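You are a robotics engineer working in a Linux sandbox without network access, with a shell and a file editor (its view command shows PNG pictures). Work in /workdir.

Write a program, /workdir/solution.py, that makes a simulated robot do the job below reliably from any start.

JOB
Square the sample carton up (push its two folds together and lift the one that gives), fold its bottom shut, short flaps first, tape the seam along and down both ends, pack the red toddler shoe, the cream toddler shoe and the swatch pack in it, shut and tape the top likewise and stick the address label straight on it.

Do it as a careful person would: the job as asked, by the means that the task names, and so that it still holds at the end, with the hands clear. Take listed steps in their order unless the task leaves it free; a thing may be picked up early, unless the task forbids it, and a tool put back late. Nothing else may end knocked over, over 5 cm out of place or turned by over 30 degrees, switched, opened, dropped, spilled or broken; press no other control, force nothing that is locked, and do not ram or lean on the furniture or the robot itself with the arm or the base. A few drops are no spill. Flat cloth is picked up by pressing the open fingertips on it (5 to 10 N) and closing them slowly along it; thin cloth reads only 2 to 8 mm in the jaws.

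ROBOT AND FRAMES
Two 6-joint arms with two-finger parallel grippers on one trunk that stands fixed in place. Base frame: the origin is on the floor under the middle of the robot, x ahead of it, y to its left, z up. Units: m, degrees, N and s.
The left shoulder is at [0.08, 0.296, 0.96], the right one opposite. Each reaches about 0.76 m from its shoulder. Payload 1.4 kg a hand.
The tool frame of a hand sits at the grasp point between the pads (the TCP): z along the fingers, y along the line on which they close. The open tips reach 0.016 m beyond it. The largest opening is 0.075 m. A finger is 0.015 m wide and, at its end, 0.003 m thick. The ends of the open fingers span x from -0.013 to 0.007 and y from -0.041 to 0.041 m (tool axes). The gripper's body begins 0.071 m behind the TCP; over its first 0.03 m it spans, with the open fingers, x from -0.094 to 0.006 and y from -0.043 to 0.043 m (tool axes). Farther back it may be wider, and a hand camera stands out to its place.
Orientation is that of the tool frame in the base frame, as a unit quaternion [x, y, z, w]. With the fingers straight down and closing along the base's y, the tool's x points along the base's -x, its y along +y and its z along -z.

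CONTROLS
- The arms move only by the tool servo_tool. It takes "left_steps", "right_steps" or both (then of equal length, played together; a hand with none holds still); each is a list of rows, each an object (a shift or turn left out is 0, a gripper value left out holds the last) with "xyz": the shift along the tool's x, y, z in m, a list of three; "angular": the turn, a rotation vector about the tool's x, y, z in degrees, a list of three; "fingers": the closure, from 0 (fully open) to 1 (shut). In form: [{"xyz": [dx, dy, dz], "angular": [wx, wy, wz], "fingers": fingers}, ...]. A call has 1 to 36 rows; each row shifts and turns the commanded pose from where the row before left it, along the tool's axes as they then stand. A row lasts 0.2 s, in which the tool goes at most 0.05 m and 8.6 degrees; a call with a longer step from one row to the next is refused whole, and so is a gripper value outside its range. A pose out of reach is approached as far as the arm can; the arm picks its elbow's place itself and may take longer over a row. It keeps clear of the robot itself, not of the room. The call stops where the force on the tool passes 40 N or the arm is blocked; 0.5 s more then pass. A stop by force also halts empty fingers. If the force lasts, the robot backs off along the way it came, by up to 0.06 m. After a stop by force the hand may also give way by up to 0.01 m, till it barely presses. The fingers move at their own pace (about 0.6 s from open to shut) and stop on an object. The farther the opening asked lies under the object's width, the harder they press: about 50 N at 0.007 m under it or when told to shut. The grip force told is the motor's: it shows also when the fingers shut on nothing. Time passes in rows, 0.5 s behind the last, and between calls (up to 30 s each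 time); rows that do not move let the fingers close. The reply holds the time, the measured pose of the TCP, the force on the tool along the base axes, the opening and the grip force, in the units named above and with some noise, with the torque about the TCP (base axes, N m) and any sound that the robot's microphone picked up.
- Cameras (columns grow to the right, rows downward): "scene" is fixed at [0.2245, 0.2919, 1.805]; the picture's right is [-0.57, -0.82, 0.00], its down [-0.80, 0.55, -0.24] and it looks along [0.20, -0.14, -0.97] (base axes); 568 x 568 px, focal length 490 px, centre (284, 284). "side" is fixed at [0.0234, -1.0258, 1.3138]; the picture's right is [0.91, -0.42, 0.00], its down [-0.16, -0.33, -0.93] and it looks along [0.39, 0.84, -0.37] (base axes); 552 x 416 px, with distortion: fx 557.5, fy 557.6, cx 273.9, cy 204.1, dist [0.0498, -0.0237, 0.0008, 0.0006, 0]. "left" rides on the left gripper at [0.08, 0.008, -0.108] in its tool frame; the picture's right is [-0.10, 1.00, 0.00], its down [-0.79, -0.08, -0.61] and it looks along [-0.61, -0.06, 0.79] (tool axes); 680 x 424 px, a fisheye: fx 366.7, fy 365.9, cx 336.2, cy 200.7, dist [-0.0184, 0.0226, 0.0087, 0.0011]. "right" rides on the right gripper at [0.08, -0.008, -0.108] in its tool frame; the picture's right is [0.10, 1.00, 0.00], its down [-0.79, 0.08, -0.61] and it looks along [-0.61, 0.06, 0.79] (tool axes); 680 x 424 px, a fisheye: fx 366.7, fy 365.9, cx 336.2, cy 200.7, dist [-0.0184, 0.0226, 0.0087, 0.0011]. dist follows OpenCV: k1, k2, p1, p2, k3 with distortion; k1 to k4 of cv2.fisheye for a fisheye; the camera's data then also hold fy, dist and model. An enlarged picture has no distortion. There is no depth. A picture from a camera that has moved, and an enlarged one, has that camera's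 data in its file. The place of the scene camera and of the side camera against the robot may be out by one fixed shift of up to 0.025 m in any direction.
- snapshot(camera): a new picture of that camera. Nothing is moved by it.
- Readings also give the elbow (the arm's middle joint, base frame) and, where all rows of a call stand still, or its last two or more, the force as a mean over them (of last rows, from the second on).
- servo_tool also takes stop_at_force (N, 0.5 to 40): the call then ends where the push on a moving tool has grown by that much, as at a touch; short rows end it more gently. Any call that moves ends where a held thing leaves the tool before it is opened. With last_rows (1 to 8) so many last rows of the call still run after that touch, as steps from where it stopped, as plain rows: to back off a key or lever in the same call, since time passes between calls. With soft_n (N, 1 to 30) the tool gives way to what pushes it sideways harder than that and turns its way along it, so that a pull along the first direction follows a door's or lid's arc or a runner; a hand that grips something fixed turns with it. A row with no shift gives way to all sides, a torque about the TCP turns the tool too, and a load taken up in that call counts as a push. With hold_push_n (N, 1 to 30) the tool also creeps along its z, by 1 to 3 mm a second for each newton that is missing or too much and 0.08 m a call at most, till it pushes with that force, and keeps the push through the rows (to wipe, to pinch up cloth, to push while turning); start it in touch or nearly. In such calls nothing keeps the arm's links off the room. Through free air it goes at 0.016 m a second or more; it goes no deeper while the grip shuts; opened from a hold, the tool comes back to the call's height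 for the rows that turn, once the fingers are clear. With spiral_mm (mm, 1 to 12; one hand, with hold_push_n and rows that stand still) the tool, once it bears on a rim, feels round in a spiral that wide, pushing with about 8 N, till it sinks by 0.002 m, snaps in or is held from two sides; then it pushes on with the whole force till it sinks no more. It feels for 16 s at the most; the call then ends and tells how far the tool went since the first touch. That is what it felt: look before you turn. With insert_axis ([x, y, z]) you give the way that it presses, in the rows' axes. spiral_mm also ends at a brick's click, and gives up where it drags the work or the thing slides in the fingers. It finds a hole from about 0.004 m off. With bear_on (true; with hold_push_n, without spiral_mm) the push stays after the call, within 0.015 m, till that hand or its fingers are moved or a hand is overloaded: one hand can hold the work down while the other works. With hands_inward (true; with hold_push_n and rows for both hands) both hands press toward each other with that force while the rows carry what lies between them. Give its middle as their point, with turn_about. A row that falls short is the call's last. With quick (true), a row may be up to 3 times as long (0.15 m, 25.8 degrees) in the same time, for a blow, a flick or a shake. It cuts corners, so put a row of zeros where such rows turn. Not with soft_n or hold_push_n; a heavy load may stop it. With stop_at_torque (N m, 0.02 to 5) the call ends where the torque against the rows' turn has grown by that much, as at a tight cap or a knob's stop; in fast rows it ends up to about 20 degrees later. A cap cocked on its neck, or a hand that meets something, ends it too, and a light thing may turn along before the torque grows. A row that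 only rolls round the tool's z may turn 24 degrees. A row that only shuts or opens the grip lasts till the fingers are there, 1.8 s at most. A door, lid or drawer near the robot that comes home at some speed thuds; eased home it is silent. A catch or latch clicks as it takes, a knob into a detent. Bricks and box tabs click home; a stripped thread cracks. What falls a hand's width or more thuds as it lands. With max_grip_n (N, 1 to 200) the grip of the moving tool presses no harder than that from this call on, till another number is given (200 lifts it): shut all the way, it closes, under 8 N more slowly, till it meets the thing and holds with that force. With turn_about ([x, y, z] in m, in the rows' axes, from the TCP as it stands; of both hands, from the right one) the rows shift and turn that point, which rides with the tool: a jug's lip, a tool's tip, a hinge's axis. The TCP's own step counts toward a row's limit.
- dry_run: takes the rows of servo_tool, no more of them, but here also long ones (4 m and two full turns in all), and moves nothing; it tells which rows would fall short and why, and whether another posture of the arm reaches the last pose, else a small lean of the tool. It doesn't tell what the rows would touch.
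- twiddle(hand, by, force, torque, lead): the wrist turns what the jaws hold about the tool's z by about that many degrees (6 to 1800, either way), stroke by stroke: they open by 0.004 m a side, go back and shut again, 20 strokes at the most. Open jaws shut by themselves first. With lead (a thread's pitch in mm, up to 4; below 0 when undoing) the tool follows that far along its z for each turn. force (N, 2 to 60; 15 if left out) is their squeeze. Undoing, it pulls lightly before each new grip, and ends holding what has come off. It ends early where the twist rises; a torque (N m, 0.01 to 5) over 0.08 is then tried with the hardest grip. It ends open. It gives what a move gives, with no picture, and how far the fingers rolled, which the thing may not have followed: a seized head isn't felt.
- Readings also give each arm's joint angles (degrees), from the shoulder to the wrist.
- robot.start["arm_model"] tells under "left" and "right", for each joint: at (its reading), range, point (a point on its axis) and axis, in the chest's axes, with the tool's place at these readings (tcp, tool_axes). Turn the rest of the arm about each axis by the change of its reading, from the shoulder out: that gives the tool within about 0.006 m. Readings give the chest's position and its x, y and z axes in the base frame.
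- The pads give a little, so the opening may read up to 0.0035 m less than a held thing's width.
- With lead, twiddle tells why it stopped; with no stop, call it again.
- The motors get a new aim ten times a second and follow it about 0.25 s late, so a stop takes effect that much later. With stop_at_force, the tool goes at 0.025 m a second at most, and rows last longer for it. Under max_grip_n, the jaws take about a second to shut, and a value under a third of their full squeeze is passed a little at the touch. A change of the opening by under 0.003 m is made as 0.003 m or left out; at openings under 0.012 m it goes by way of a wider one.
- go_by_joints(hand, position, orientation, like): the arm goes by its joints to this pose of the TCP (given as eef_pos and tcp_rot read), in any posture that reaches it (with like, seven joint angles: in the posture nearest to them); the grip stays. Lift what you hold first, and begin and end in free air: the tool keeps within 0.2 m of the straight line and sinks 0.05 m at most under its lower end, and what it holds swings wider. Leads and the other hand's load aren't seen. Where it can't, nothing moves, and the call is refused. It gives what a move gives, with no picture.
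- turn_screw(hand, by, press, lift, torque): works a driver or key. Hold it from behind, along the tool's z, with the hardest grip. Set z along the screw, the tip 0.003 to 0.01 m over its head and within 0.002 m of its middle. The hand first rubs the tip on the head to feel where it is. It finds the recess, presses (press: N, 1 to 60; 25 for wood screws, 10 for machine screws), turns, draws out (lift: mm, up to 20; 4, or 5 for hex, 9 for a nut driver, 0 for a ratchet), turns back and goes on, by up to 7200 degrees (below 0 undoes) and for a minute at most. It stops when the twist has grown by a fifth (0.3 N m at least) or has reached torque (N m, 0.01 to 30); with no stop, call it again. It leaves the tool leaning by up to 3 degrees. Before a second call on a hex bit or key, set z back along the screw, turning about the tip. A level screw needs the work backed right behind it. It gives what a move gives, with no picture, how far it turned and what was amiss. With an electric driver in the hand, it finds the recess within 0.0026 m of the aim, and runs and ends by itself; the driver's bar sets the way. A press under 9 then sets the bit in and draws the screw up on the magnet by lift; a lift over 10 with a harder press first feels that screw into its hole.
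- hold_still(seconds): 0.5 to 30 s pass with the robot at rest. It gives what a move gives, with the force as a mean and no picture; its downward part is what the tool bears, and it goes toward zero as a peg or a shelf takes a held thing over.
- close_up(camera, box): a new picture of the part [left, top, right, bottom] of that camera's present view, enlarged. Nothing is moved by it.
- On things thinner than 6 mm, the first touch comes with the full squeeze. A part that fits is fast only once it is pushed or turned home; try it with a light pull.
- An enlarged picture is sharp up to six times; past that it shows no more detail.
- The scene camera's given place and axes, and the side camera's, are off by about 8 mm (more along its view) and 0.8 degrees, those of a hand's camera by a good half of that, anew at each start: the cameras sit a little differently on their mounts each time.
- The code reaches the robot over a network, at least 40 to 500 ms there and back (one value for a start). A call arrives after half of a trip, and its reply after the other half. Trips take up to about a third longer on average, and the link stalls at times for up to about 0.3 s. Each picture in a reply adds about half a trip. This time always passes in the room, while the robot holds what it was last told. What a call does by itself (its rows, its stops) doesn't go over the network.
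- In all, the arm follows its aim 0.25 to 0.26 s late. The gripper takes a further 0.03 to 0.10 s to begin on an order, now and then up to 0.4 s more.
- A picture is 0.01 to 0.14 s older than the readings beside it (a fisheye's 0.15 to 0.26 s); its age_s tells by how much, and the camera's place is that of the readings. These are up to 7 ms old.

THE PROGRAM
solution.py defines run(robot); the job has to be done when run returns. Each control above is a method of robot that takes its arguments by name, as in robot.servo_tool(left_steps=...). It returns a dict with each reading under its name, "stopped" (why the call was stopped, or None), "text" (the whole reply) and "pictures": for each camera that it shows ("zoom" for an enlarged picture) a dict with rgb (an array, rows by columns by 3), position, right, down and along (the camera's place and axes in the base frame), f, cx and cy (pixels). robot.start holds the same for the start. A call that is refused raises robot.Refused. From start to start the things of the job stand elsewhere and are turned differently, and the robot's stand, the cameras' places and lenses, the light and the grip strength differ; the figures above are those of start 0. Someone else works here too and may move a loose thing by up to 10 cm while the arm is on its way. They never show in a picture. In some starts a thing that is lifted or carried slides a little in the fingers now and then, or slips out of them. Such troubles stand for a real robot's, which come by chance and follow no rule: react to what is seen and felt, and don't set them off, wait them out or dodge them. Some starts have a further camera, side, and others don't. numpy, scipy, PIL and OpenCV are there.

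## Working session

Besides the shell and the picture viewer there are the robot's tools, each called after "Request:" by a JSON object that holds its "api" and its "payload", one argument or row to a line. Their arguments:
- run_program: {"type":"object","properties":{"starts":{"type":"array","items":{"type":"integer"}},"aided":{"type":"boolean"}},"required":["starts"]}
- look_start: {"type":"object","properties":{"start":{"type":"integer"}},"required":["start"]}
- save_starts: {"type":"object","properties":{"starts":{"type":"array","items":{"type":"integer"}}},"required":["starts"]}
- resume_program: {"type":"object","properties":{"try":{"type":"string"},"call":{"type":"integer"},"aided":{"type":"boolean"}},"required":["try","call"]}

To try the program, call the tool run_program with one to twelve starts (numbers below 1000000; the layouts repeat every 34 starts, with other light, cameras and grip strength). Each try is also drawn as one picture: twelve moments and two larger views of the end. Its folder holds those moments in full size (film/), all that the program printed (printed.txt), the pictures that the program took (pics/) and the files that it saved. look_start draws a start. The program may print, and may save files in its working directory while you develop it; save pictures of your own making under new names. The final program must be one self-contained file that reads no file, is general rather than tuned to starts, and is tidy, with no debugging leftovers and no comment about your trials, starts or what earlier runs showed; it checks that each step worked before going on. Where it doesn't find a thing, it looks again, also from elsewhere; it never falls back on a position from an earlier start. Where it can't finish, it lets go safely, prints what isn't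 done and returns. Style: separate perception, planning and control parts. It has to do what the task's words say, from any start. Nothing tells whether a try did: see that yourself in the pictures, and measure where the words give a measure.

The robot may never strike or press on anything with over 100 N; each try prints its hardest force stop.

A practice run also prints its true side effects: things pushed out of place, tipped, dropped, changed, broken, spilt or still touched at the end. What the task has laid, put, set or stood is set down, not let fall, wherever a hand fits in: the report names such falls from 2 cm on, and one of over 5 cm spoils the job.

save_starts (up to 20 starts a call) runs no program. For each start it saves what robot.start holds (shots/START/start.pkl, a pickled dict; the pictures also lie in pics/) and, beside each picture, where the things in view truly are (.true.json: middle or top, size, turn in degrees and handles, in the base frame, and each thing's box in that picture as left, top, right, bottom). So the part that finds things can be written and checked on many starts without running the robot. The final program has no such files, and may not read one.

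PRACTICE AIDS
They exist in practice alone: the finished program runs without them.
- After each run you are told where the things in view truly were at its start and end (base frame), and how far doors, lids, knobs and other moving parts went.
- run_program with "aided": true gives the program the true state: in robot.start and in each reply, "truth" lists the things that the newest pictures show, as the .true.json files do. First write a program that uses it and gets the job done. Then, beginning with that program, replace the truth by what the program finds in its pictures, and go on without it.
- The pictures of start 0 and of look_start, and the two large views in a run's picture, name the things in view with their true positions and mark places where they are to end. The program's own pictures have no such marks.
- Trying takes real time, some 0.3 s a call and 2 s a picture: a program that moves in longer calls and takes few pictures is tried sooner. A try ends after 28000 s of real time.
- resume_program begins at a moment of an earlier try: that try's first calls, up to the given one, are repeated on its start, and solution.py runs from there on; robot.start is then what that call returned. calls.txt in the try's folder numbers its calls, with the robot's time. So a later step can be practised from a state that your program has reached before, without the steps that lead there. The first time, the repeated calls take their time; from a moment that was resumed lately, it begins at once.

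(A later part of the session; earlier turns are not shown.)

View /workdir/pics/a.png

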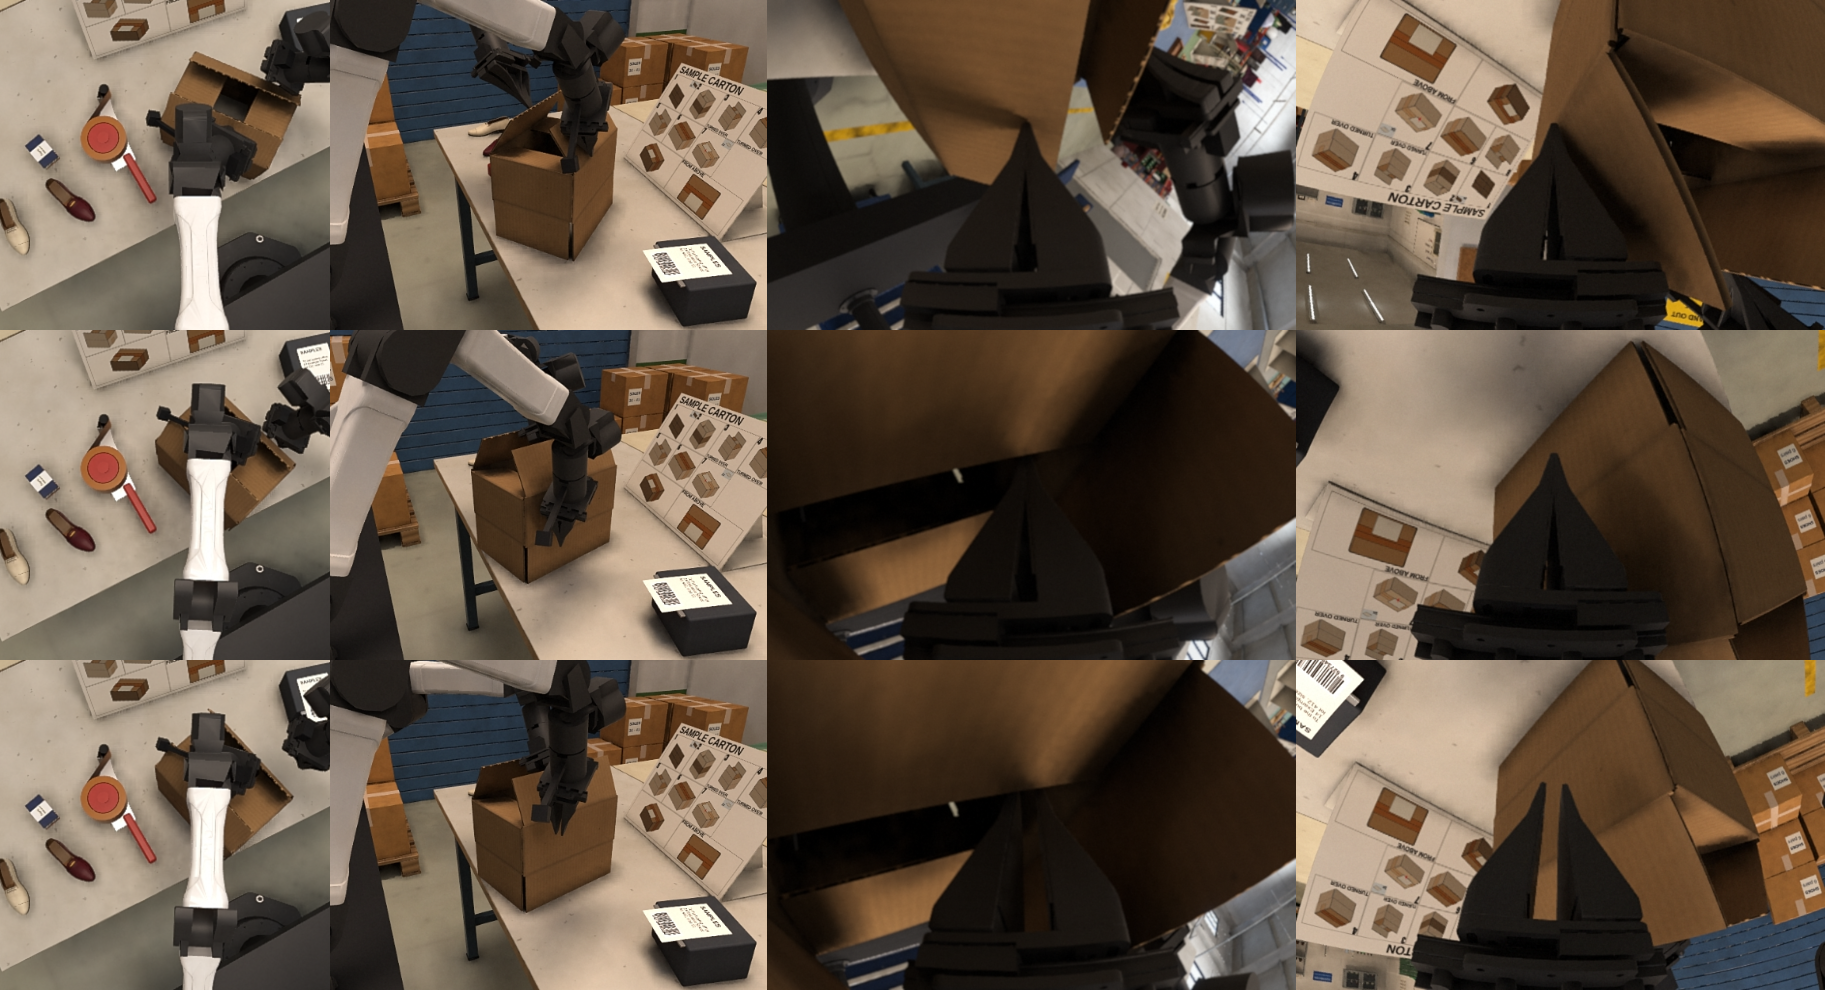

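```bash
cd /workdir; sed -n '/^# --- Folding/,/^def plan_bend/p' src/c_planning.py; sed -n 1,22p src/c_planning.py; sed -n 58,236p src/c_planning.py
```

```text
# ======================================================================================================
# PLANNING
# ======================================================================================================

# --- Room for the arms ---

FINGER_BALLS = np.array([(x, side * y, z, radius) for x, y, z, radius in (
    (-0.003, 0, 0.008, 0.005), (0, 0.002, -0.02, 0.006), (-0.035, 0.003, -0.02, 0.006),
    (-0.002, 0.008, -0.055, 0.01), (-0.065, 0.008, -0.055, 0.01)) for side in (1, -1)])
HAND_BALLS = np.array([(x, y, -0.087, 0.016) for x in (-0.08, -0.044, -0.008) for y in (-0.029, 0.029)]
                      + [(-0.044, 0, -0.13, 0.033), (-0.044, 0, -0.17, 0.04), (0.04, 0, -0.122, 0.012), (0.092, 0, -0.124, 0.024)])
LINK_RADII = (0.038, 0.048, 0.042, 0.04, 0.044, 0.075, 0.05, 0.05, 0.045, 0.042, 0.042)
NO_BALLS = np.zeros((0, 4))
TRUNK = Box(np.array([0, 0, 0.66]), EYE, (0.165, 0.435, 0.205))
MAST = Box(np.array([-0.06, 0, 1.3]), EYE, (0.056, 0.056, 0.5))
ROUND_TRUNK = replace(TRUNK, half=(0.185, 0.45, 0.225))
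SHOULDERS = np.array([(0.08, 0.3 * side, z, 0.064) for side in (1, -1) for z in (0.88, 0.92, 0.96)])
UNSEEN_THINGS = Box(np.array([0.55, 0, TABLE]), EYE, (0.35, 0.7, 0.08))
JOINT_MARGIN, CLEARANCE = 7, 0.014
FINGERS_DOWN = np.array([[0, -1, 0], [-1, 0, 0], [0, 0, -1.0]])


@dataclass
class Bench:
    """What stands on the table, the table's front edge as (slope, offset), and how deep its middle is free."""
    edge: tuple
    things: dict
    depth: float = 0.42

    def beyond_edge(self, points):
        return points[..., 0] - np.polyval(self.edge, points[..., 1])

    def boxes(self, *but):
        slope, offset = self.edge
        back = Placed(np.array([offset, 0, TABLE]), -heading_of((1, slope))).block((self.depth, 1), (-0.3, 0.1), 0, 0.15)
        return [back] + [box for name, thing in self.things.items() if name not in but for box in thing.boxes()]

    def room_for(self, carton):
        """How far the carton keeps from the other things, and its footing from the table's edge."""
        flat = isinstance(carton, FlatCarton)
        length, width = (carton.HALF, HEIGHT / 2) if flat else (LENGTH / 2, HEIGHT / 2 if carton.lying else WIDTH / 2)
        footing = carton.block((-length, length), (-width, width), 0, 0).corners()
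        width += FLAP * (flat or carton.lying)
        outline = edge_points([carton.block((-length, length), (-width, width), 0.02, 0.02 if flat else Label.FEEDER_HEIGHT)])
        return [self.beyond_edge(footing).min(), min(box.distance(outline).min() for box in self.boxes()) + (0.006 if flat else -0.01)]


@dataclass
class Stroke:
    """The phases of a piece of work, each with the hands' paths.

    All of a hand but its first `bare` balls keeps off the boxes of the `work`, with a margin that is smaller by `snug`.
    """
    phases: dict
    work: list = ()
    bare: int = len(FINGER_BALLS)
    snug: float = 0.0
    load: np.ndarray = field(default_factory=NO_BALLS.copy)
    gaps: list = ()
    result: object = None
    place: object = None
    strain: float = 0.0
    cost: float = 0.0

    @property
    def sound(self):
        return self.strain < 0.8

    def reaches(self, *names):
        """Whether these phases keep clear of the arms' limits."""
        return all(inverse(hand, aim.tcp, aim.axes)[1] > 2 for name in names for hand, path in self.phases[name].items() for aim in path)

    def tracks(self):
        """Each hand's aims through all phases, in step."""
        tracks = {hand: [] for paths in self.phases.values() for hand in paths}
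        for paths in self.phases.values():
            count = max(len(path) for path in paths.values())
            for hand, track in tracks.items():
                path = paths.get(hand) or track[-1:] or next(later[hand][:1] for later in self.phases.values() if hand in later)
                track += path + path[-1:] * (count - len(path))
        return tracks

    def strains(self, boxes):
        """For each aim and each limit: 0 while the margin is kept, 1 at the limit."""
        slacks, gaps, arms = [], [self.gaps], []
        for hand, track in self.tracks().items():
            joints, slack = inverse(hand, np.array([aim.tcp for aim in track]), np.array([aim.axes for aim in track]))
            balls = arm_balls(hand, joints, [aim.opening for aim in track], self.load if hand == 'left' else NO_BALLS)
            own = np.concatenate([balls[:, :len(FINGER_BALLS) + len(HAND_BALLS)], balls[:, -len(LINK_RADII):]], axis=1)
            slacks.append(slack)
            gaps += [gap_to_boxes(own, boxes), gap_to_boxes(own[:, self.bare:], self.work) + self.snug, gap_to_robot_and_table(own)]
            arms.append(balls)
        if len(arms) == 2:
            gaps.append(gap_between(*arms) - 0.004)
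        return np.concatenate([1 - np.concatenate(slacks) / JOINT_MARGIN, 1 - np.concatenate(gaps) / CLEARANCE]).clip(0)


def tune(build, place, bench, movable=False, but=(), **ranges):
    """The stroke build(place, **values) that best keeps its margins.

    Each range is (low, liked, high) or (low, liked, high, weight). With `movable`, the place is sought too.
    """
    if movable:
        ranges.update(dx=(-0.15, 0, 0.15), dy=(-0.15, 0, 0.15), turned=(-50, 0, 50))
    low, liked, high, weight = np.array([(*span, 1)[:4] for span in ranges.values()], float).T
    boxes = bench.boxes(*but)

    def stroke_for(x):
        values = dict(zip(ranges, low + x * (high - low)))
        spot = place.moved(values.pop('dx'), values.pop('dy'), values.pop('turned')) if movable else place
        stroke = build(spot, **values)
        return replace(stroke, place=spot, gaps=[*stroke.gaps, *(bench.room_for(spot) if movable else ())])

    start = np.clip((liked - low) / (high - low), 0.005, 0.995)
    best = least_squares(lambda x: np.r_[stroke_for(x).strains(boxes), weight * (x - start)], start,
                         bounds=(0, 1), max_nfev=22, ftol=0.01, xtol=0.002)
    stroke = stroke_for(best.x)
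    return replace(stroke, strain=stroke.strains(boxes).max(), cost=best.cost)


def cheapest(strokes):
    return min(strokes, key=lambda stroke: stroke.cost)


def best_place(plan, carton, bench):
    """Where the carton should stand for a plan and can be brought to, with the stroke that goes with it."""
    def rated(heading, ahead=0.0):
        stroke = plan(carton.moved(ahead, 0, wrap(heading - carton.heading)), bench, movable=True)
        way = np.r_[(stroke.place.centre - carton.centre)[:2], stroke.place.heading - carton.heading]
        rooms = np.array([bench.room_for(carton.moved(*way * share))[1] for share in np.linspace(0, 1, 7)])
        squeeze = max(min(rooms[0], CLEARANCE) - rooms.min(), 0) / CLEARANCE
        return replace(stroke, cost=stroke.cost + np.sum((way / (0.3, 0.3, 70)) ** 2) + 3 * squeeze ** 2)

    best = cheapest(map(rated, (np.clip(carton.heading, -100, -80), -115, -62)))
    for ahead, heading in itertools.product((0.02, -0.03), (-80, -103, -70)):
        if best.strain > 0.6:
            best = cheapest([best, rated(heading, ahead)])
    return best


def find_route(hand, start, goal, opening, load, boxes, other):
    """A way in joint angles that keeps off the boxes and the other arm's balls, and by how much it fails to."""
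    shares = np.linspace(0, 1, 31)
    blend = np.array([np.interp(shares, (0, 1 / 3, 2 / 3, 1), row) for row in np.eye(4)]).T
    reach = np.array([1, 1, 0.8, 0.6, 0.5, 0.4])

    def gaps(joints):
        balls = arm_balls(hand, joints, opening, load)
        return np.min([gap_to_boxes(balls[..., :-4, :], boxes), gap_between(balls, other), gap_to_robot_and_table(balls),
                       balls[..., 0, 2] - TABLE, np.linalg.norm((balls[..., -10, :3] - arm_base(hand))[..., :2], axis=-1) - 0.08], axis=0)

    ends = gaps(np.array([start, goal])) - 0.002

    def rate(knots):
        ways = blend @ knots
        away = [np.linalg.norm((ways - end) * reach, axis=-1) for end in (start, goal)]
        found, tcps = gaps(ways), forward(hand, ways)[0]
        lack = (np.minimum(np.minimum(ends[0] + away[0] / 1500, ends[1] + away[1] / 1500), 0.025) - found).clip(0)
        length = np.linalg.norm(np.diff(knots, axis=1) * reach, axis=(1, 2)) + 200 * np.linalg.norm(np.diff(tcps, axis=1), axis=-1).sum(-1)
        return (lack * (1000 + 3e5 * lack)).sum(-1) + length, lack.max(-1), (min(0.004, *ends) - found.min(-1)).clip(0)

    random = np.random.default_rng(0)
    straight = np.linspace(start, goal, 4)
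    tcps, axes, _, _ = forward(hand, straight)
    tries = np.repeat(straight[None], 7, axis=0)
    tries[1:, 1:3] = [inverse(hand, np.linspace(tcps[0], tcps[3], 4) + UP * lift, axes)[0][1:3] for lift in np.linspace(0, 0.2, 6)]
    for spread in (12, 25, 40, 12, 40, 25, 12, 6, 25, 12, 6, 3, 0):
        tries[1:, 1:3] = tries[1:, 1:3].clip(JOINT_LOW + (30, 50, 5, 5, 5, 5), JOINT_HIGH - (60, 5, 5, 5, 5, 5))
        costs, lacks, fails = rate(tries)
        best = costs.argmin()
        if lacks[best] < 0.004 and len(tries) == 7 or not spread:
            return blend @ tries[best], fails[best]
        tries = straight + (tries[best] - straight) * np.r_[1, random.uniform(0.6, 1.1, 29)][:, None, None]
        tries[1:, 1:3] += spread * (random.normal(size=(29, 1, 6)) + random.normal(size=(29, 2, 6)) / 2) * random.uniform(size=(29, 1, 6))


def aim_of(hand, joints, like):
    tcp, axes, _, _ = forward(hand, joints)
    return replace(like, point=tcp + axes @ like.at, axes=axes)


def aside(hand, swing):
    """The hand drawn back beside its shoulder, swung outward by so much."""
    return aim_of(hand, np.array([-swing, -8, 100, 76, 90, -40]), Aim(ZERO, EYE))


def hand_axes(place, hand, pitch=0.0, lean=0.0, roll=0.0):
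    """Fingers down at the work: pitched away from the robot, the hand leant to its own side, its camera rolled outward."""
    side = SIDE[hand]
    return place.axes @ turn(AHEAD, pitch) @ turn(LEFTWARD, -side * lean) @ yaw(-side * roll) @ FINGERS_DOWN


def both(aim, *keys, hands=tuple(SIDE)):
    return {hand: [aim(hand, *key) for key in keys] for hand in hands}


def of_hand(hand, left, right):
    return left if hand == 'left' else right
```

```bash
cd /workdir && for d in runs/097_start*; do echo "## $d"; sed -n '/^=== 4 /,/^=== 5 /p' $d/trace.txt | grep -v "pic \|settle\|follow\|===" | cut -c1-130 | grep -v "EASE\|GO \|SEE" ; done | head -120
```

```text
## runs/097_start194
   PLAN strain 0.35
 91  263s come.push_flaps.fold     l[0 1 1] r[1 -2 2] c[413 -79 876] h-77 t-89 w88 b:91,98,0,1 t:-,0,1,0  
 94  270s push_flaps.fold.WORK     l[2 0 1]f7 r[5 0 0]f7 c[419 -80 876] h-88 t-89 w89 b:91,97,90,90 t:-,0,0,2  
## runs/097_start195
   PLAN strain 0.20
111  326s come.push_flaps.fold     l[0 1 -2] r[0 1 5] c[375 -117 876] h-89 t-89 w90 b:89,101,0,0 t:-,0,1,0  
114  333s push_flaps.fold.WORK     l[3 -1 -7]f7 r[3 2 -1]f7 c[391 -117 876] h-94 t-89 w91 b:90,101,79,90 t:-,0,-4,6  
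## runs/097_start196
   PLAN strain 0.20
 91  247s come.push_flaps.fold     l[0 0 -1] r[0 0 5] c[383 -108 876] h-86 t-89 w89 b:92,99,-1,0 t:-,0,1,0  
 94  253s push_flaps.fold.WORK     l[3 0 -1]f7 r[8 3 0]f7 c[390 -108 876] h-92 t-89 w90 b:92,99,90,90 t:-,0,-1,2  
## runs/097_start197
   PLAN strain 0.20
131  370s come.push_flaps.fold     l[-1 -1 2] r[-1 0 3] c[389 -118 876] h-104 t-89 w88 b:99,95,0,0 t:-,0,0,0  
134  377s push_flaps.fold.WORK     l[2 0 1]f7 r[-2 3 1]f7 c[391 -119 876] h-109 t-89 w90 b:99,96,90,90 t:-,0,1,0  
## runs/097_start198
   PLAN strain 0.45
 92  256s come.push_flaps.fold     l[0 1 2] r[-2 0 -2] c[415 -49 876] h-77 t-89 w89 b:96,99,0,0 t:0,-,0,1  
 95  263s push_flaps.fold.WORK     l[3 12 -12]f7 r[-13 1 7]f7 c[444 -46 876] h-88 t-89 w92 b:96,98,80,40 t:-,0,-4,9  
!! Trying again: a long flap stands up again.
103  292s draw_back.let_go         l[-2 2 1] r[1 -1 -1] b:-,-,-,- t:-,-,-,-  
   PLAN strain 0.00
109  305s come.push_flaps.fold     l[-1 1 1] c[440 -48 876] h-86 t-89 w89 b:96,98,47,29 t:0,-,0,1  
110  308s push_flaps.fold.PRESS    l[10 -6 7]f18 c[445 -46 876] h-86 t-89 w88 b:96,98,90,29 t:0,-,-2,4  
112  314s come.push_flaps.fold     r[0 1 12] c[446 -46 876] h-86 t-89 w88 b:98,98,90,29 t:0,-,-3,5  
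115  321s push_flaps.fold.FOLD     r[2 6 1]f7 l[8 -6 8]f18 c[447 -46 876] h-86 t-89 w88 b:98,98,90,90 t:0,-,-3,5  
## runs/097_start199
   PLAN strain 0.20
105  294s come.push_flaps.fold     l[1 1 0] r[0 -1 5] c[394 -98 876] h-85 t-89 w89 b:92,100,0,0 t:0,-,0,0  
107  299s push_flaps.fold.WORK     l[4 -2 3]f7 r[-5 2 0]f7 c[393 -98 876] h-93 t-89 w90 b:93,100,90,90 t:0,-,2,0  
## runs/097_start200
   PLAN strain 0.20
 84  263s come.push_flaps.fold     l[1 1 -1] r[1 -1 5] c[395 -116 876] h-106 t-89 w88 b:100,97,0,1 t:-,0,1,0  
 87  271s push_flaps.fold.WORK     l[-1 6 -10]f7 r[-4 12 2]f7 c[419 -125 876] h-115 t-89 w92 b:100,97,78,35 t:-,0,-4,7  
!! Trying again: a long flap stands up again.
 95  306s draw_back.let_go         l[0 2 1] r[1 -2 0] c[416 -123 877] h-114 t-89 w90 b:-,97,46,31 t:-,0,-,-  
   PLAN strain 0.00
101  321s come.push_flaps.fold     l[2 1 -2] c[416 -124 876] h-114 t-89 w90 b:100,97,46,31 t:0,-,0,2  
103  326s push_flaps.fold.PRESS    l[11 -6 5]f18 c[419 -125 876] h-114 t-89 w90 b:100,97,90,31 t:0,-,-3,4  
105  333s come.push_flaps.fold     r[1 0 4] c[419 -125 876] h-114 t-89 w90 b:100,97,90,31 t:0,-,-3,4  
107  340s push_flaps.fold.FOLD     r[1 4 1]f7 l[8 -3 7]f18 c[415 -123 876] h-114 t-89 w90 b:101,100,90,90 t:0,-,0,1  
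## runs/097_start201
   PLAN strain 0.20
 88  266s come.push_flaps.fold     l[0 0 -1] r[-1 -1 6] c[407 -91 876] h-83 t-89 w89 b:93,97,0,1 t:-,0,1,0  
 90  272s push_flaps.fold.WORK     l[4 -2 2]f7 r[-4 1 2]f7 c[404 -90 876] h-91 t-89 w90 b:94,97,90,90 t:-,0,3,0  
## runs/097_start202
   PLAN strain 0.27
 87  236s come.push_flaps.fold     l[2 0 -3] r[0 -1 2] c[405 -96 876] h-78 t-89 w89 b:94,98,0,1 t:-,0,1,0  
 90  242s push_flaps.fold.WORK     l[-6 2 -21]f7 r[1 5 -9]f7 c[423 -93 875] h-87 t-89 w90 b:94,98,64,67 t:-,0,-10,12  
!! Trying again: a long flap stands up again.
 98  272s draw_back.let_go         l[1 2 2] r[2 -1 -1] c[425 -94 876] h-86 t-89 w89 b:-,98,37,- t:-,0,-,-  
   PLAN strain 0.00
104  284s come.push_flaps.fold     l[3 1 2] c[424 -94 876] h-86 t-89 w89 b:94,98,37,32 t:1,-,0,1  
107  290s push_flaps.fold.PRESS    l[15 -7 13]f18 c[447 -90 876] h-90 t-89 w89 b:94,98,90,32 t:1,-,-4,5  
109  296s come.push_flaps.fold     r[1 1 8] c[447 -90 876] h-90 t-89 w89 b:94,98,90,32 t:1,-,-4,6  
111  302s push_flaps.fold.FOLD     r[1 4 2]f7 l[10 -3 10]f18 c[441 -89 876] h-90 t-89 w89 b:97,98,90,90 t:1,-,0,2  
## runs/097_start203
   PLAN strain 0.20
 95  256s come.push_flaps.fold     l[0 -1 -2] r[1 0 8] c[401 -107 876] h-85 t-89 w90 b:93,101,0,1 t:-,0,1,0  
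 98  262s push_flaps.fold.WORK     l[6 0 -1]f7 r[-1 1 -1]f7 c[400 -106 876] h-91 t-89 w91 b:94,101,90,90 t:-,0,3,0  
## runs/097_start204
   PLAN strain 0.37
 90  252s come.push_flaps.fold     l[0 1 0] r[0 0 3] c[403 -65 876] h-76 t-89 w89 b:93,98,0,0 t:-,0,1,0  
 93  258s push_flaps.fold.WORK     l[-10 0 -25]f7 r[-11 3 -9]f7 c[438 -64 874] h-88 t-89 w90 b:93,98,59,59 t:-,0,-13,17  
!! Trying again: a long flap stands up again.
101  287s draw_back.let_go         l[-6 -11 1] r[-2 -1 1] b:-,-,-,- t:-,-,-,-  
   PLAN strain 0.00
107  300s come.push_flaps.fold     l[3 0 1] c[431 -67 876] h-88 t-89 w91 b:93,98,33,33 t:0,-,-1,7  
110  305s push_flaps.fold.PRESS    l[8 -4 7]f18 c[451 -60 876] h-95 t-89 w91 b:93,98,90,33 t:0,-,-4,11  
112  312s come.push_flaps.fold     r[5 2 12] c[452 -60 876] h-95 t-89 w91 b:93,98,90,33 t:0,-,-4,11  
115  318s push_flaps.fold.FOLD     r[16 9 3]f7 l[-2 -2 7]f18 c[461 -60 874] h-95 t-89 w91 b:93,98,90,37 t:-,0,-10,17  
!! Trying again: a long flap stands up again.
121  341s draw_back.let_go         l[1 1 -2] r[2 -1 -3] c[482 -55 876] h-89 t-89 w87 b:93,98,53,37 t:-,0,0,7  
   PLAN strain 0.01
127  358s come.push_flaps.fold     l[0 0 0] c[482 -55 876] h-89 t-89 w87 b:93,98,53,37 t:0,-,0,7  
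128  360s push_flaps.fold.PRESS    l[1 -6 9]f18 c[490 -54 875] h-89 t-89 w87 b:93,98,90,37 t:0,-,-5,15  
130  367s come.push_flaps.fold     r[-1 2 10] c[491 -54 875] h-89 t-89 w87 b:93,98,90,37 t:0,-,-5,15  
133  374s push_flaps.fold.FOLD     r[7 3 2]f7 l[-2 -5 7]f18 c[492 -54 874] h-89 t-89 w87 b:93,98,90,90 t:0,-,-6,16  
## runs/097_start205
   PLAN strain 0.20
 94  299s come.push_flaps.fold     l[0 0 -1] r[1 1 5] c[370 -117 876] h-89 t-89 w90 b:95,100,0,0 t:-,0,1,0  
 96  304s push_flaps.fold.WORK     l[2 -2 -1]f7 r[1 3 -2]f7 c[374 -118 876] h-96 t-89 w92 b:95,100,90,90 t:-,0,0,1  
```

```bash
cd /workdir; grep -n "^LONG_FLAP\|^SPRUNG\|^OPEN\|^SHUT\|SPRUNG =" -A1 src/*.py | cut -c1-200; sed -n '/^class Carton/,/^class Gun/p' src/a_geometry.py; sed -n '/^def plan_tip/,/^def plan_shift/p' src/c_planning.py; sed -n '/^def top_agrees/,/^def flap_angle/p' src/b_perception.py; cat an/ed.py; cat an/fake2.py | head -60
```

```text
src/a_geometry.py:204:OPEN, SPRUNG, SHUT = (0, 0, 0), (90, 50, 50), (90, 90, 90)
src/a_geometry.py-205-
--
src/c_planning.py:476:LONG_FLAP_FORCES = ((0, 0), (3, 3), (8, 5.5), (15, 8), (30, 8.5), (45, 8), (60, 7), (75, 6.5), (90, 7))
src/c_planning.py:477:LONG_FLAP_POSTURES = {'left_pitch': (10, 30, 40), 'right_pitch': (0, 12, 30), 'left_lean': (30, 42, 50), 'right_lean': (25, 42, 50)}
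src/c_planning.py-478-
class Carton(Placed):
    """The squared carton; `along` runs from the left hand's end to the right hand's.

    `upper` and `lower` hold the angles of the (short, near, far) flaps; while the carton lies, `upper` is its near end.
    """
    upper: tuple = OPEN
    lower: tuple = OPEN
    lying: bool = False
    shear: float = 0.0

    @property
    def middle(self):
        if self.lying:
            return at_height(self.centre, TABLE + WIDTH / 2 * cos_sin(self.shear)[0] + BOARD)
        return at_height(self.centre, TABLE + HEIGHT / 2 + (FLAP if self.lower == OPEN else BOARD / 2))

    @property
    def balance_point(self):
        """The empty carton's centre of weight, which lies toward its open end."""
        return self.middle + (-self.across if self.lying else UP) * 0.013 * ((self.upper == OPEN) - (self.lower == OPEN))

    @property
    def rim(self):
        """Height of the upper long flaps' creases."""
        return self.middle[2] + HEIGHT / 2

    @property
    def top(self):
        return self.rim + BOARD / 2

    def tipped(self):
        """The carton after a quarter turn in which its near side goes up."""
        if self.lying:
            return replace(self, lying=False)
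        return replace(self, lying=True, upper=self.lower, lower=self.upper, shear=0.0)

    def flattened(self):
        """The lying carton as it would be if it fell flat."""
        return FlatCarton(self.spot(WIDTH / 2 * (1 + cos_sin(self.shear)[1]), 0, TABLE), self.heading)

    def on_flap(self, outward, angle, radius, gap=0.0):
        """A point over an upper flap, given the way that its wall faces, and the direction that folds the flap."""
        short = abs(outward @ self.along) > 0.5
        c, s = cos_sin(angle)
        crease = at_height(self.centre + outward * (LENGTH if short else WIDTH) / 2, self.rim - BOARD * short)
        folding = -UP * s - outward * c
        return crease + (UP * c - outward * s) * radius - folding * gap, folding

    def hollow(self):
        """The room between the walls and the open flaps."""
        return self.block((-LENGTH / 2, LENGTH / 2), (-WIDTH / 2, WIDTH / 2), 0, self.rim + FLAP - TABLE)

    def surround(self):
        """Thick walls round the hollow, which no part of a hand can straddle."""
        hollow = self.hollow()
        return [replace(hollow, centre=hollow.centre + sign * way) for sign in (1, -1) for way in (self.along * LENGTH, self.across * WIDTH)]

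    def boxes(self):
        side, tube = (UP, -self.across) if self.lying else (self.across, UP)
        side = turn(tube, self.shear) @ side
        panels = []
        for kind, run, size, offset in ((0, side, WIDTH, self.along * (LENGTH + BOARD) / 2),
                                        (1, self.along, LENGTH, side * (WIDTH + BOARD) / 2)):
            crease = HEIGHT / 2 - BOARD * (1 - kind)
            for sign in (1, -1):
                wall = self.middle + sign * offset
                inward = np.cross(tube, run) * (sign if kind == 0 else -sign)
                panels.append(Box(wall, np.column_stack([run, tube, inward]), (size / 2, crease, BOARD / 2)))
                for end, angles in ((tube, self.upper), (-tube, self.lower)):
                    c, s = cos_sin(angles[kind * (1 + (sign > 0))])
                    out = end * c + inward * s
                    panels.append(Box(wall + end * crease + out * FLAP / 2, np.column_stack([run, out, inward * c - end * s]),
                                      (size / 2 - 0.003, FLAP / 2, BOARD / 2)))
        return panels


# --- The other things ---

@dataclass(frozen=True)
class Gun(Placed):
def plan_tip(carton, bench, goal, movable=False):
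    """Both hands squeeze the end walls and turn the carton's near side up; it comes down close to the goal."""
    def build(carton, first, short, left_lean, right_lean, goal_x, goal_y, goal_turn):
        after = replace(carton.tipped(), centre=goal.centre, heading=goal.heading).moved(goal_x, goal_y, goal_turn)
        start, end = carton.balance_point, after.balance_point
        low, high = start[2] - TABLE, end[2] - TABLE

        def aim(hand, angle, lift, gap, force, ease=0):
            c, s = cos_sin(angle)
            share = min(1, angle / (90 - short))
            frame = Placed(ZERO, carton.heading + (after.heading - carton.heading) * share)
            rest = cos_sin(max(angle, 90 - short))
            pin = start + (end + after.across * (low * rest[1] - high * rest[0] - low) - start) * share
            inward = frame.along * SIDE[hand]
            axes = hand_axes(frame, hand, first - (90 - short) * share + ease, of_hand(hand, left_lean, right_lean))
            return Aim(at_height(pin, TABLE + low * c + high * s + lift) - inward * (LENGTH / 2 + 0.005 + gap), axes, push=inward * force)

        phases = {'come': both(aim, (0, 0.08, 0.045, 0, -15), (0, 0, 0.02, 0)),
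                  'squeeze': both(aim, (0, 0, 0, 0), (0, 0, 0, 11)),
                  'work': both(aim, *[(angle, 0.025, 0, 11) for angle in np.linspace(0, 90 - short, 7)],
                               *[(90 - short * part, -0.004, 0, 11) for part in (1, 0.5, 0)]),
                  'ease': both(aim, (90, 0, 0, 0), (90, 0, 0.025, 0)),
                  'go': both(aim, (90, 0.04, 0.05, 0, 15))}
        return Stroke(phases, gaps=bench.room_for(after), result=after)

    return tune(build, carton, bench, movable, first=(45, 67, 85), short=(0, 2, 22, 1.5), left_lean=(15, 42, 52), right_lean=(15, 42, 52),
                goal_x=(-0.08, 0, 0.08, 2), goal_y=(-0.08, 0, 0.08, 2), goal_turn=(-30, 0, 30, 2))


def plan_shift(carton, bench, goal):
def top_agrees(look, carton):
    """With one end shut, a lying carton has nearly the outline of a standing one; its top is plain, theirs taped or hollow."""
    if isinstance(carton, FlatCarton) or {carton.upper, carton.lower} != {OPEN, SHUT}:
        return True
    z = TABLE + (WIDTH + 2 * BOARD if carton.lying else HEIGHT + FLAP)
    spots = [carton.spot(along, across, z) for along in np.linspace(-0.11, 0.11, 23) for across in np.linspace(-0.075, 0.04, 6)]
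    darker, brighter = np.percentile(look.at(look.bright, spots)[look.at(look.hidden, spots) < 0.5], (15, 85))
    shaded, has_tape = darker < max(0.7 * brighter, 0.33), np.mean(taped(look, carton, z)) > 0.4
    if carton.lying:
        return not shaded and not has_tape
    return shaded if carton.upper == OPEN else has_tape


def taped(look, carton, z):
    """For each twelfth of the carton's middle line, from left to right: whether its colour differs from the card's beside it."""
    def colour(along, offsets):
        points = [carton.spot(along + step, offset, z) for step in (-0.003, 0, 0.003) for offset in offsets]
        return np.median([look.at(look.red, points), look.at(look.yellow, points), np.log(look.at(look.bright, points)) / 2], axis=1)

    return [np.linalg.norm(colour(along, (-0.014, -0.008, 0.008, 0.014)) - colour(along, (-0.04, -0.034, 0.034, 0.04))) > 0.05
            for along in (np.arange(12) - 5.5) * LENGTH / 12]


def flap_angle(look, carton, outward):
import glob
def ed(part,*pairs):
    f=glob.glob(f'/workdir/src/{part}_*.py')[0] if len(part)==1 else '/workdir/'+part; s=open(f).read()
    for a,b in zip(pairs[::2],pairs[1::2]):
        if isinstance(a,tuple):
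            assert s.count(a[0])==1,(s.count(a[0]),a[0]); i=s.index(a[0]); j=s.index(a[1],i+1) if a[1] else len(s); s=s[:i]+b+s[j:]
        else:
            assert s.count(a)==1,(s.count(a),a); s=s.replace(a,b)
    open(f,'w').write(s)
"""dry check of the job with an ideal robot and ideal sight"""
from pl import *
import pl as PL
m=src('a','b','c','d','e'); from scipy.spatial.transform import Rotation as Rot
def one(n):
    flat,bench=layout(n); cv=lambda o:getattr(m,type(o).__name__)(o.centre,o.heading); out=[]
    class Fake:
        class Refused(Exception): pass
        def __init__(s): s.start=pickle.load(open(f'/workdir/shots/{n}/start.pkl','rb')); s.r=dict(s.start,text='heard rip',stopped=None); s.calls=0
        def servo_tool(s,**kw):
            for h in SIDE:
                p=np.array(s.r[h+'_eef_pos']); R=Rot.from_quat(s.r[h+'_tcp_rot'])
                for row in kw.get(h+'_steps',[]):
                    p=p+R.apply(row.get('xyz',[0,0,0])); R=R*Rot.from_rotvec(np.radians(row.get('angular',[0,0,0])))
                    if 'fingers' in row: s.r[h+'_grip_width']=(1-row['fingers'])*.075 or {25:.04,200:.02}.get(kw.get('max_grip_n'),0)
                s.r[h+'_eef_pos']=p; s.r[h+'_tcp_rot']=R.as_quat(); s.r[h+'_joint angles']=np.insert(inverse(h,p,R.as_matrix())[0],2,0)
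            s.calls+=1; s.r['time']+=.8+.2*len(kw.get('left_steps') or kw['right_steps']); return dict(s.r)
        def hold_still(s,seconds): s.r['time']+=seconds; return dict(s.r)
    r=Fake(); m.JOINT_FRICTION=m.JOINT_FRICTION*0; m.JOINT_STIFFNESS=m.JOINT_STIFFNESS*0+1e3; j=m.Job(r)
    def sc(e,*a): j.carton=e
    j.see_carton=sc; j.see_thing=lambda n,*a:j.bench.things[n]; j.look=lambda *a:None; m.find_label_on_carton=lambda l,c:(m.label_on(c,0),c); m.find_label_on_feeder=lambda l:None; j.hand_view=lambda h:None; m.is_background=lambda v:False; m.find_held_gun=lambda *a:(0,m.ZERO); m.find_carton=lambda *a,**k:None; m.taped=lambda *a:[True]*12; j.holds=lambda *a:True; j.long_flap_angles=lambda:j.carton.upper[1:]
    fr=M.find_route; hd=m.Job.handle
    def h2(s):
        if s.strain>1.1: out.append('[handle %.1f]'%s.strain)
        if 'squeeze' in s.phases and s.result.lying==j.carton.lying:
            mid=lambda q:sum(s.phases['work'][h][int(round(q*8))].point for h in m.SIDE)/2; w=np.r_[(s.result.centre-j.carton.centre)[:2],s.result.heading-j.carton.heading]; g=np.min([j.bench.room_for(j.carton.moved(*w*k)) for k in np.linspace(0,1,9)],0)
            ds={k:min(b.distance(m.edge_points([j.carton.moved(*(mid(q)-mid(0))[:2],w[2]*q).block((-.12,.12),(-.085,.085),.02,.075)])).min() for b in v.boxes() for q in np.linspace(0,1,9)) for k,v in j.bench.things.items()}; k=min(ds,key=ds.get); out.extend(['[%s %d: %s h%d + %s]'%(k,ds[k]*1000,(j.carton.centre[:2]*1000).round(),j.carton.heading,(w*(1000,1000,1)).round())]*int(ds[k]<.016)); out.extend(['[edge %d]'%(g[0]*1000)]*int(g[0]<-.04))
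        hd(j,s)
    j.handle=h2
    def r2(p):
        s=m.Job.ready(j,p)
        if s.strain>1: out.append('[strain %.1f]'%s.strain)
        return s
    j.ready=r2
    def fr2(*a):
        w=fr(*a)
        if w[1]>.003: out.append('[route %s %d]'%(a[0][0],w[1]*1000))
        z=forward(a[0],w[0])[0][:,2]
        if len(a[4]) and z.max()>max(z[0],z[-1])+.07: out.append('[high %s %.2f]'%(j.held.name[:3],z.max()))
        return w
    m.find_route=fr2
    j.stand_aside(swing=70)
    for a in m.SIGHTS: j.come(m.plan_sight(cv(flat),j.bench,*a).phases['come'])
    j.stand_aside(swing=95); j.carton=cv(flat); j.bench=m.Bench(bench.edge,{k:cv(v) for k,v in bench.things.items()}); j.gun_home=j.bench.things['gun']; t0=time.time()
    for i,(name,step) in list(enumerate(j.steps()))[1:]:
        out.append('%d:'%i)
        try: step()
        except m.Trouble as e: out.append('TROUBLE %s'%e); break
    out=[o for o,p in zip(out,out[1:]+[':']) if not(o[-1]==p[-1]==':')]
    return '%d cpu %d calls %d t %d '%(n,time.time()-t0,r.calls,r.r['time'])+' '.join(out)
pmap(one,[int(a) for a in sys.argv[1:]] or range(34))
```

```bash
cd /workdir && sed -n '/^def fit_carton/,/^def top_agrees/p' src/b_perception.py | head -90; grep -n "^def \|^class " src/b_perception.py | tr '\n' ' '; cat an/un.py an/cdata.py
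```

```text
9:class View: 54:def edge_points(boxes, count=10): 62:def disc(radius): 66:def morph(mask, operation, radius): 70:def blobs(mask): 77:def filled(mask): 82:def hull(mask): 87:def signed_distance(mask): 92:def sample(image, pixels): 96:def outline_of(view, boxes): 103:def table_white(view): 120:class Look: 182:def nudged(thing, x): 187:def in_reach(place, farthest=0.78): 191:def find_flat_carton(look): 206:def find_carton(look, *states, least=0.62, most_hidden=0.25, bent=False): 255:def top_agrees(look, carton): 268:def taped(look, carton, z): 278:def flap_angle(look, carton, outward): 300:def find_gun(look): 315:def guns_with_handle(place, length): 323:def head_likeness(look, gun): 340:def find_held_gun(look, middle, axes): 354:def heel_share(look, shoe, mask): 358:def as_shoe(look, mask, insole=None): 376:def find_red_shoe(look): 386:def find_cream_shoe(look): 402:def find_overturned_shoe(look): 414:def find_swatch(look): 425:def find_label_on_feeder(look): 446:def find_label_on_carton(look, carton): 461:def is_background(views): 468:def find_table_edge(look): 477:def find_fingertips(looks, camera): 492:class Calibration: 560:class Eyes: """looks of an unaided run, with the calibration of a harness run of the same start"""
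from pl import *
from ck import *
import glob
def ulook(j,run,n,balls=()):
    f=glob.glob(f'/workdir/runs/{run}/pics/{n:03d}_*.png')[0]; d=json.load(open(f[:-4]+'.json')); d['rgb']=cv2.imread(f)[...,::-1]
    return M.Look(j.eyes._righted(M.View(d)),j.eyes.white,balls)
def draw(look,*cs,size=440):
    im=look.view.rgb[...,::-1].copy()
    for c,col in zip(cs,((0,255,0),(0,0,255),(255,0,0))):
        if c:
            for p in look.view.project(M.edge_points(c.boxes())): cv2.circle(im,tuple(p.round().astype(int).tolist()),1,col,-1)
    return cv2.resize(im,(size,size),interpolation=cv2.INTER_AREA)
def sheet(ims,cols):
    ims=ims+[ims[0]*0]*(-len(ims)%cols); cv2.imwrite('/workdir/pics/a.png',np.vstack([np.hstack(ims[i:i+cols]) for i in range(0,len(ims),cols)]))
"""carton looks of harness runs with truth"""
from pl import *
import glob
def mk(d):
    if not d: return None
    c=getattr(M,d[0])(**d[1])
    if d[0]=='Carton' and len(c.upper)==2: c=M.replace(c,upper=c.upper+c.upper[1:],lower=c.lower+c.lower[1:])
    return c
def cartons(run):
    L=load(run); c0=L[0][1].get('call',0)
    with open(f'/workdir/runs/{run}/see.pkl','rb') as f:
        while True:
            try: s=pickle.load(f)
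            except Exception: return
            if s[0]!='carton': continue
            name,o,ax,white,balls,call,args,fo,t=s
            def get(o=o,ax=ax,white=white,balls=balls,call=call): return M.Look(M.View(pic(L[call-c0])).placed(o,ax),white,balls)
            yield call,get,[mk(a) for a in args],mk(fo),mk(t),names(L[call-c0][2]['truth'])
def true_long(T,c):
    e='bottom' if c.lower==OPEN else 'top'
    return [([T[n]['now'] for n in (f'front {e} flap',f'back {e} flap') if n in T and (T[n]['pivot']-c.centre)@c.across*sg>0] or [None])[0] for sg in (-1,1)]
RUNS=[d.split('/')[-2] for d in sorted(glob.glob('/workdir/runs/0[4-9]*_start*/see.pkl')) if os.path.exists(d.replace('see','log'))]
def gather(f,runs=RUNS):
    import multiprocessing as mp
    with mp.Pool(2) as p: return [x for r in p.imap(f,runs) for x in r]
```

```bash
cd /workdir && sed -n '/^def find_carton/,/^def top_agrees/p' src/b_perception.py
```

```text
def find_carton(look, *states, least=0.62, most_hidden=0.25, bent=False):
    """The flat or squared carton, in that one of the states which fits best; their places need only be rough.
    With `bent`, so do the angles of the upper flaps."""
    colour = look.card if isinstance(states[0], FlatCarton) else look.brown
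    walled_in = look.clean(filled(look.clean(colour, gaps=0.005)), 0.02)
    mask = look.clean(look.clean(colour | walled_in, gaps=0.001), 0.002, 0.005)
    mask = np.any([part for part, *_ in look.patches(mask, TABLE, 0.003)] or [mask], axis=0)
    bulk = next(blobs(look.clean(next(blobs(mask), mask), 0.03)), None)
    if bulk is None:
        return None

    def middle(image):
        return look.view.on_level(np.argwhere(image).mean(0)[::-1], TABLE + 0.1) if image.any() else ZERO

    def limp(state):
        return isinstance(state, Carton) and state.lower == OPEN and state.upper != SHUT

    def least_card(state):
        """A label may cover a part of the finished carton."""
        return 0.7 if isinstance(state, Carton) and state.lower == state.upper == SHUT else 0.88

    def fit(start):
        def varied(x):
            return replace(nudged(start, x), shear=start.shear + x[3]) if limp(start) else nudged(start, x)

        def boxes(x):
            return (replace(varied(x), upper=tuple(start.upper + 0.2 * x[-4:-1])) if loose else varied(x)).boxes()

        loose = bent and isinstance(start, Carton) and start.upper != SHUT
        x, agreement = look.fit(mask, boxes, 3 + limp(start) + 3 * loose)
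        covered = look.view.silhouette(boxes(x))
        likely = (agreement > least and look.hidden[filled(covered)].mean() < most_hidden
                  and (mask | look.dark | look.reddish)[covered & ~look.hidden].mean() > least_card(start) and top_agrees(look, varied(x)))
        return agreement * likely, varied(x)

    def centred(state):
        return state.moved(*(middle(bulk) - middle(filled(look.view.silhouette(state.boxes()))))[:2])

    fits = [fit(state) for state in states]
    starts = [centred(state) for state in states]
    starts += [centred(replace(state, shear=shear)) for state in states if limp(state) for shear in (0, -25) if abs(shear - state.shear) > 12]
    for turned in (0, 15, -15, 35, -35, 60, -60, 90):
        if max(agreement for agreement, _ in fits) > (0.85 if abs(turned) < 30 else 0):
            break
        fits += [fit(start.moved(0, 0, turned)) for start in starts if abs(turned) < 40 or not (limp(start) and start.lying)]
    agreement, carton = max(fits, key=lambda found: found[0])
    return carton if agreement else None


def top_agrees(look, carton):
```

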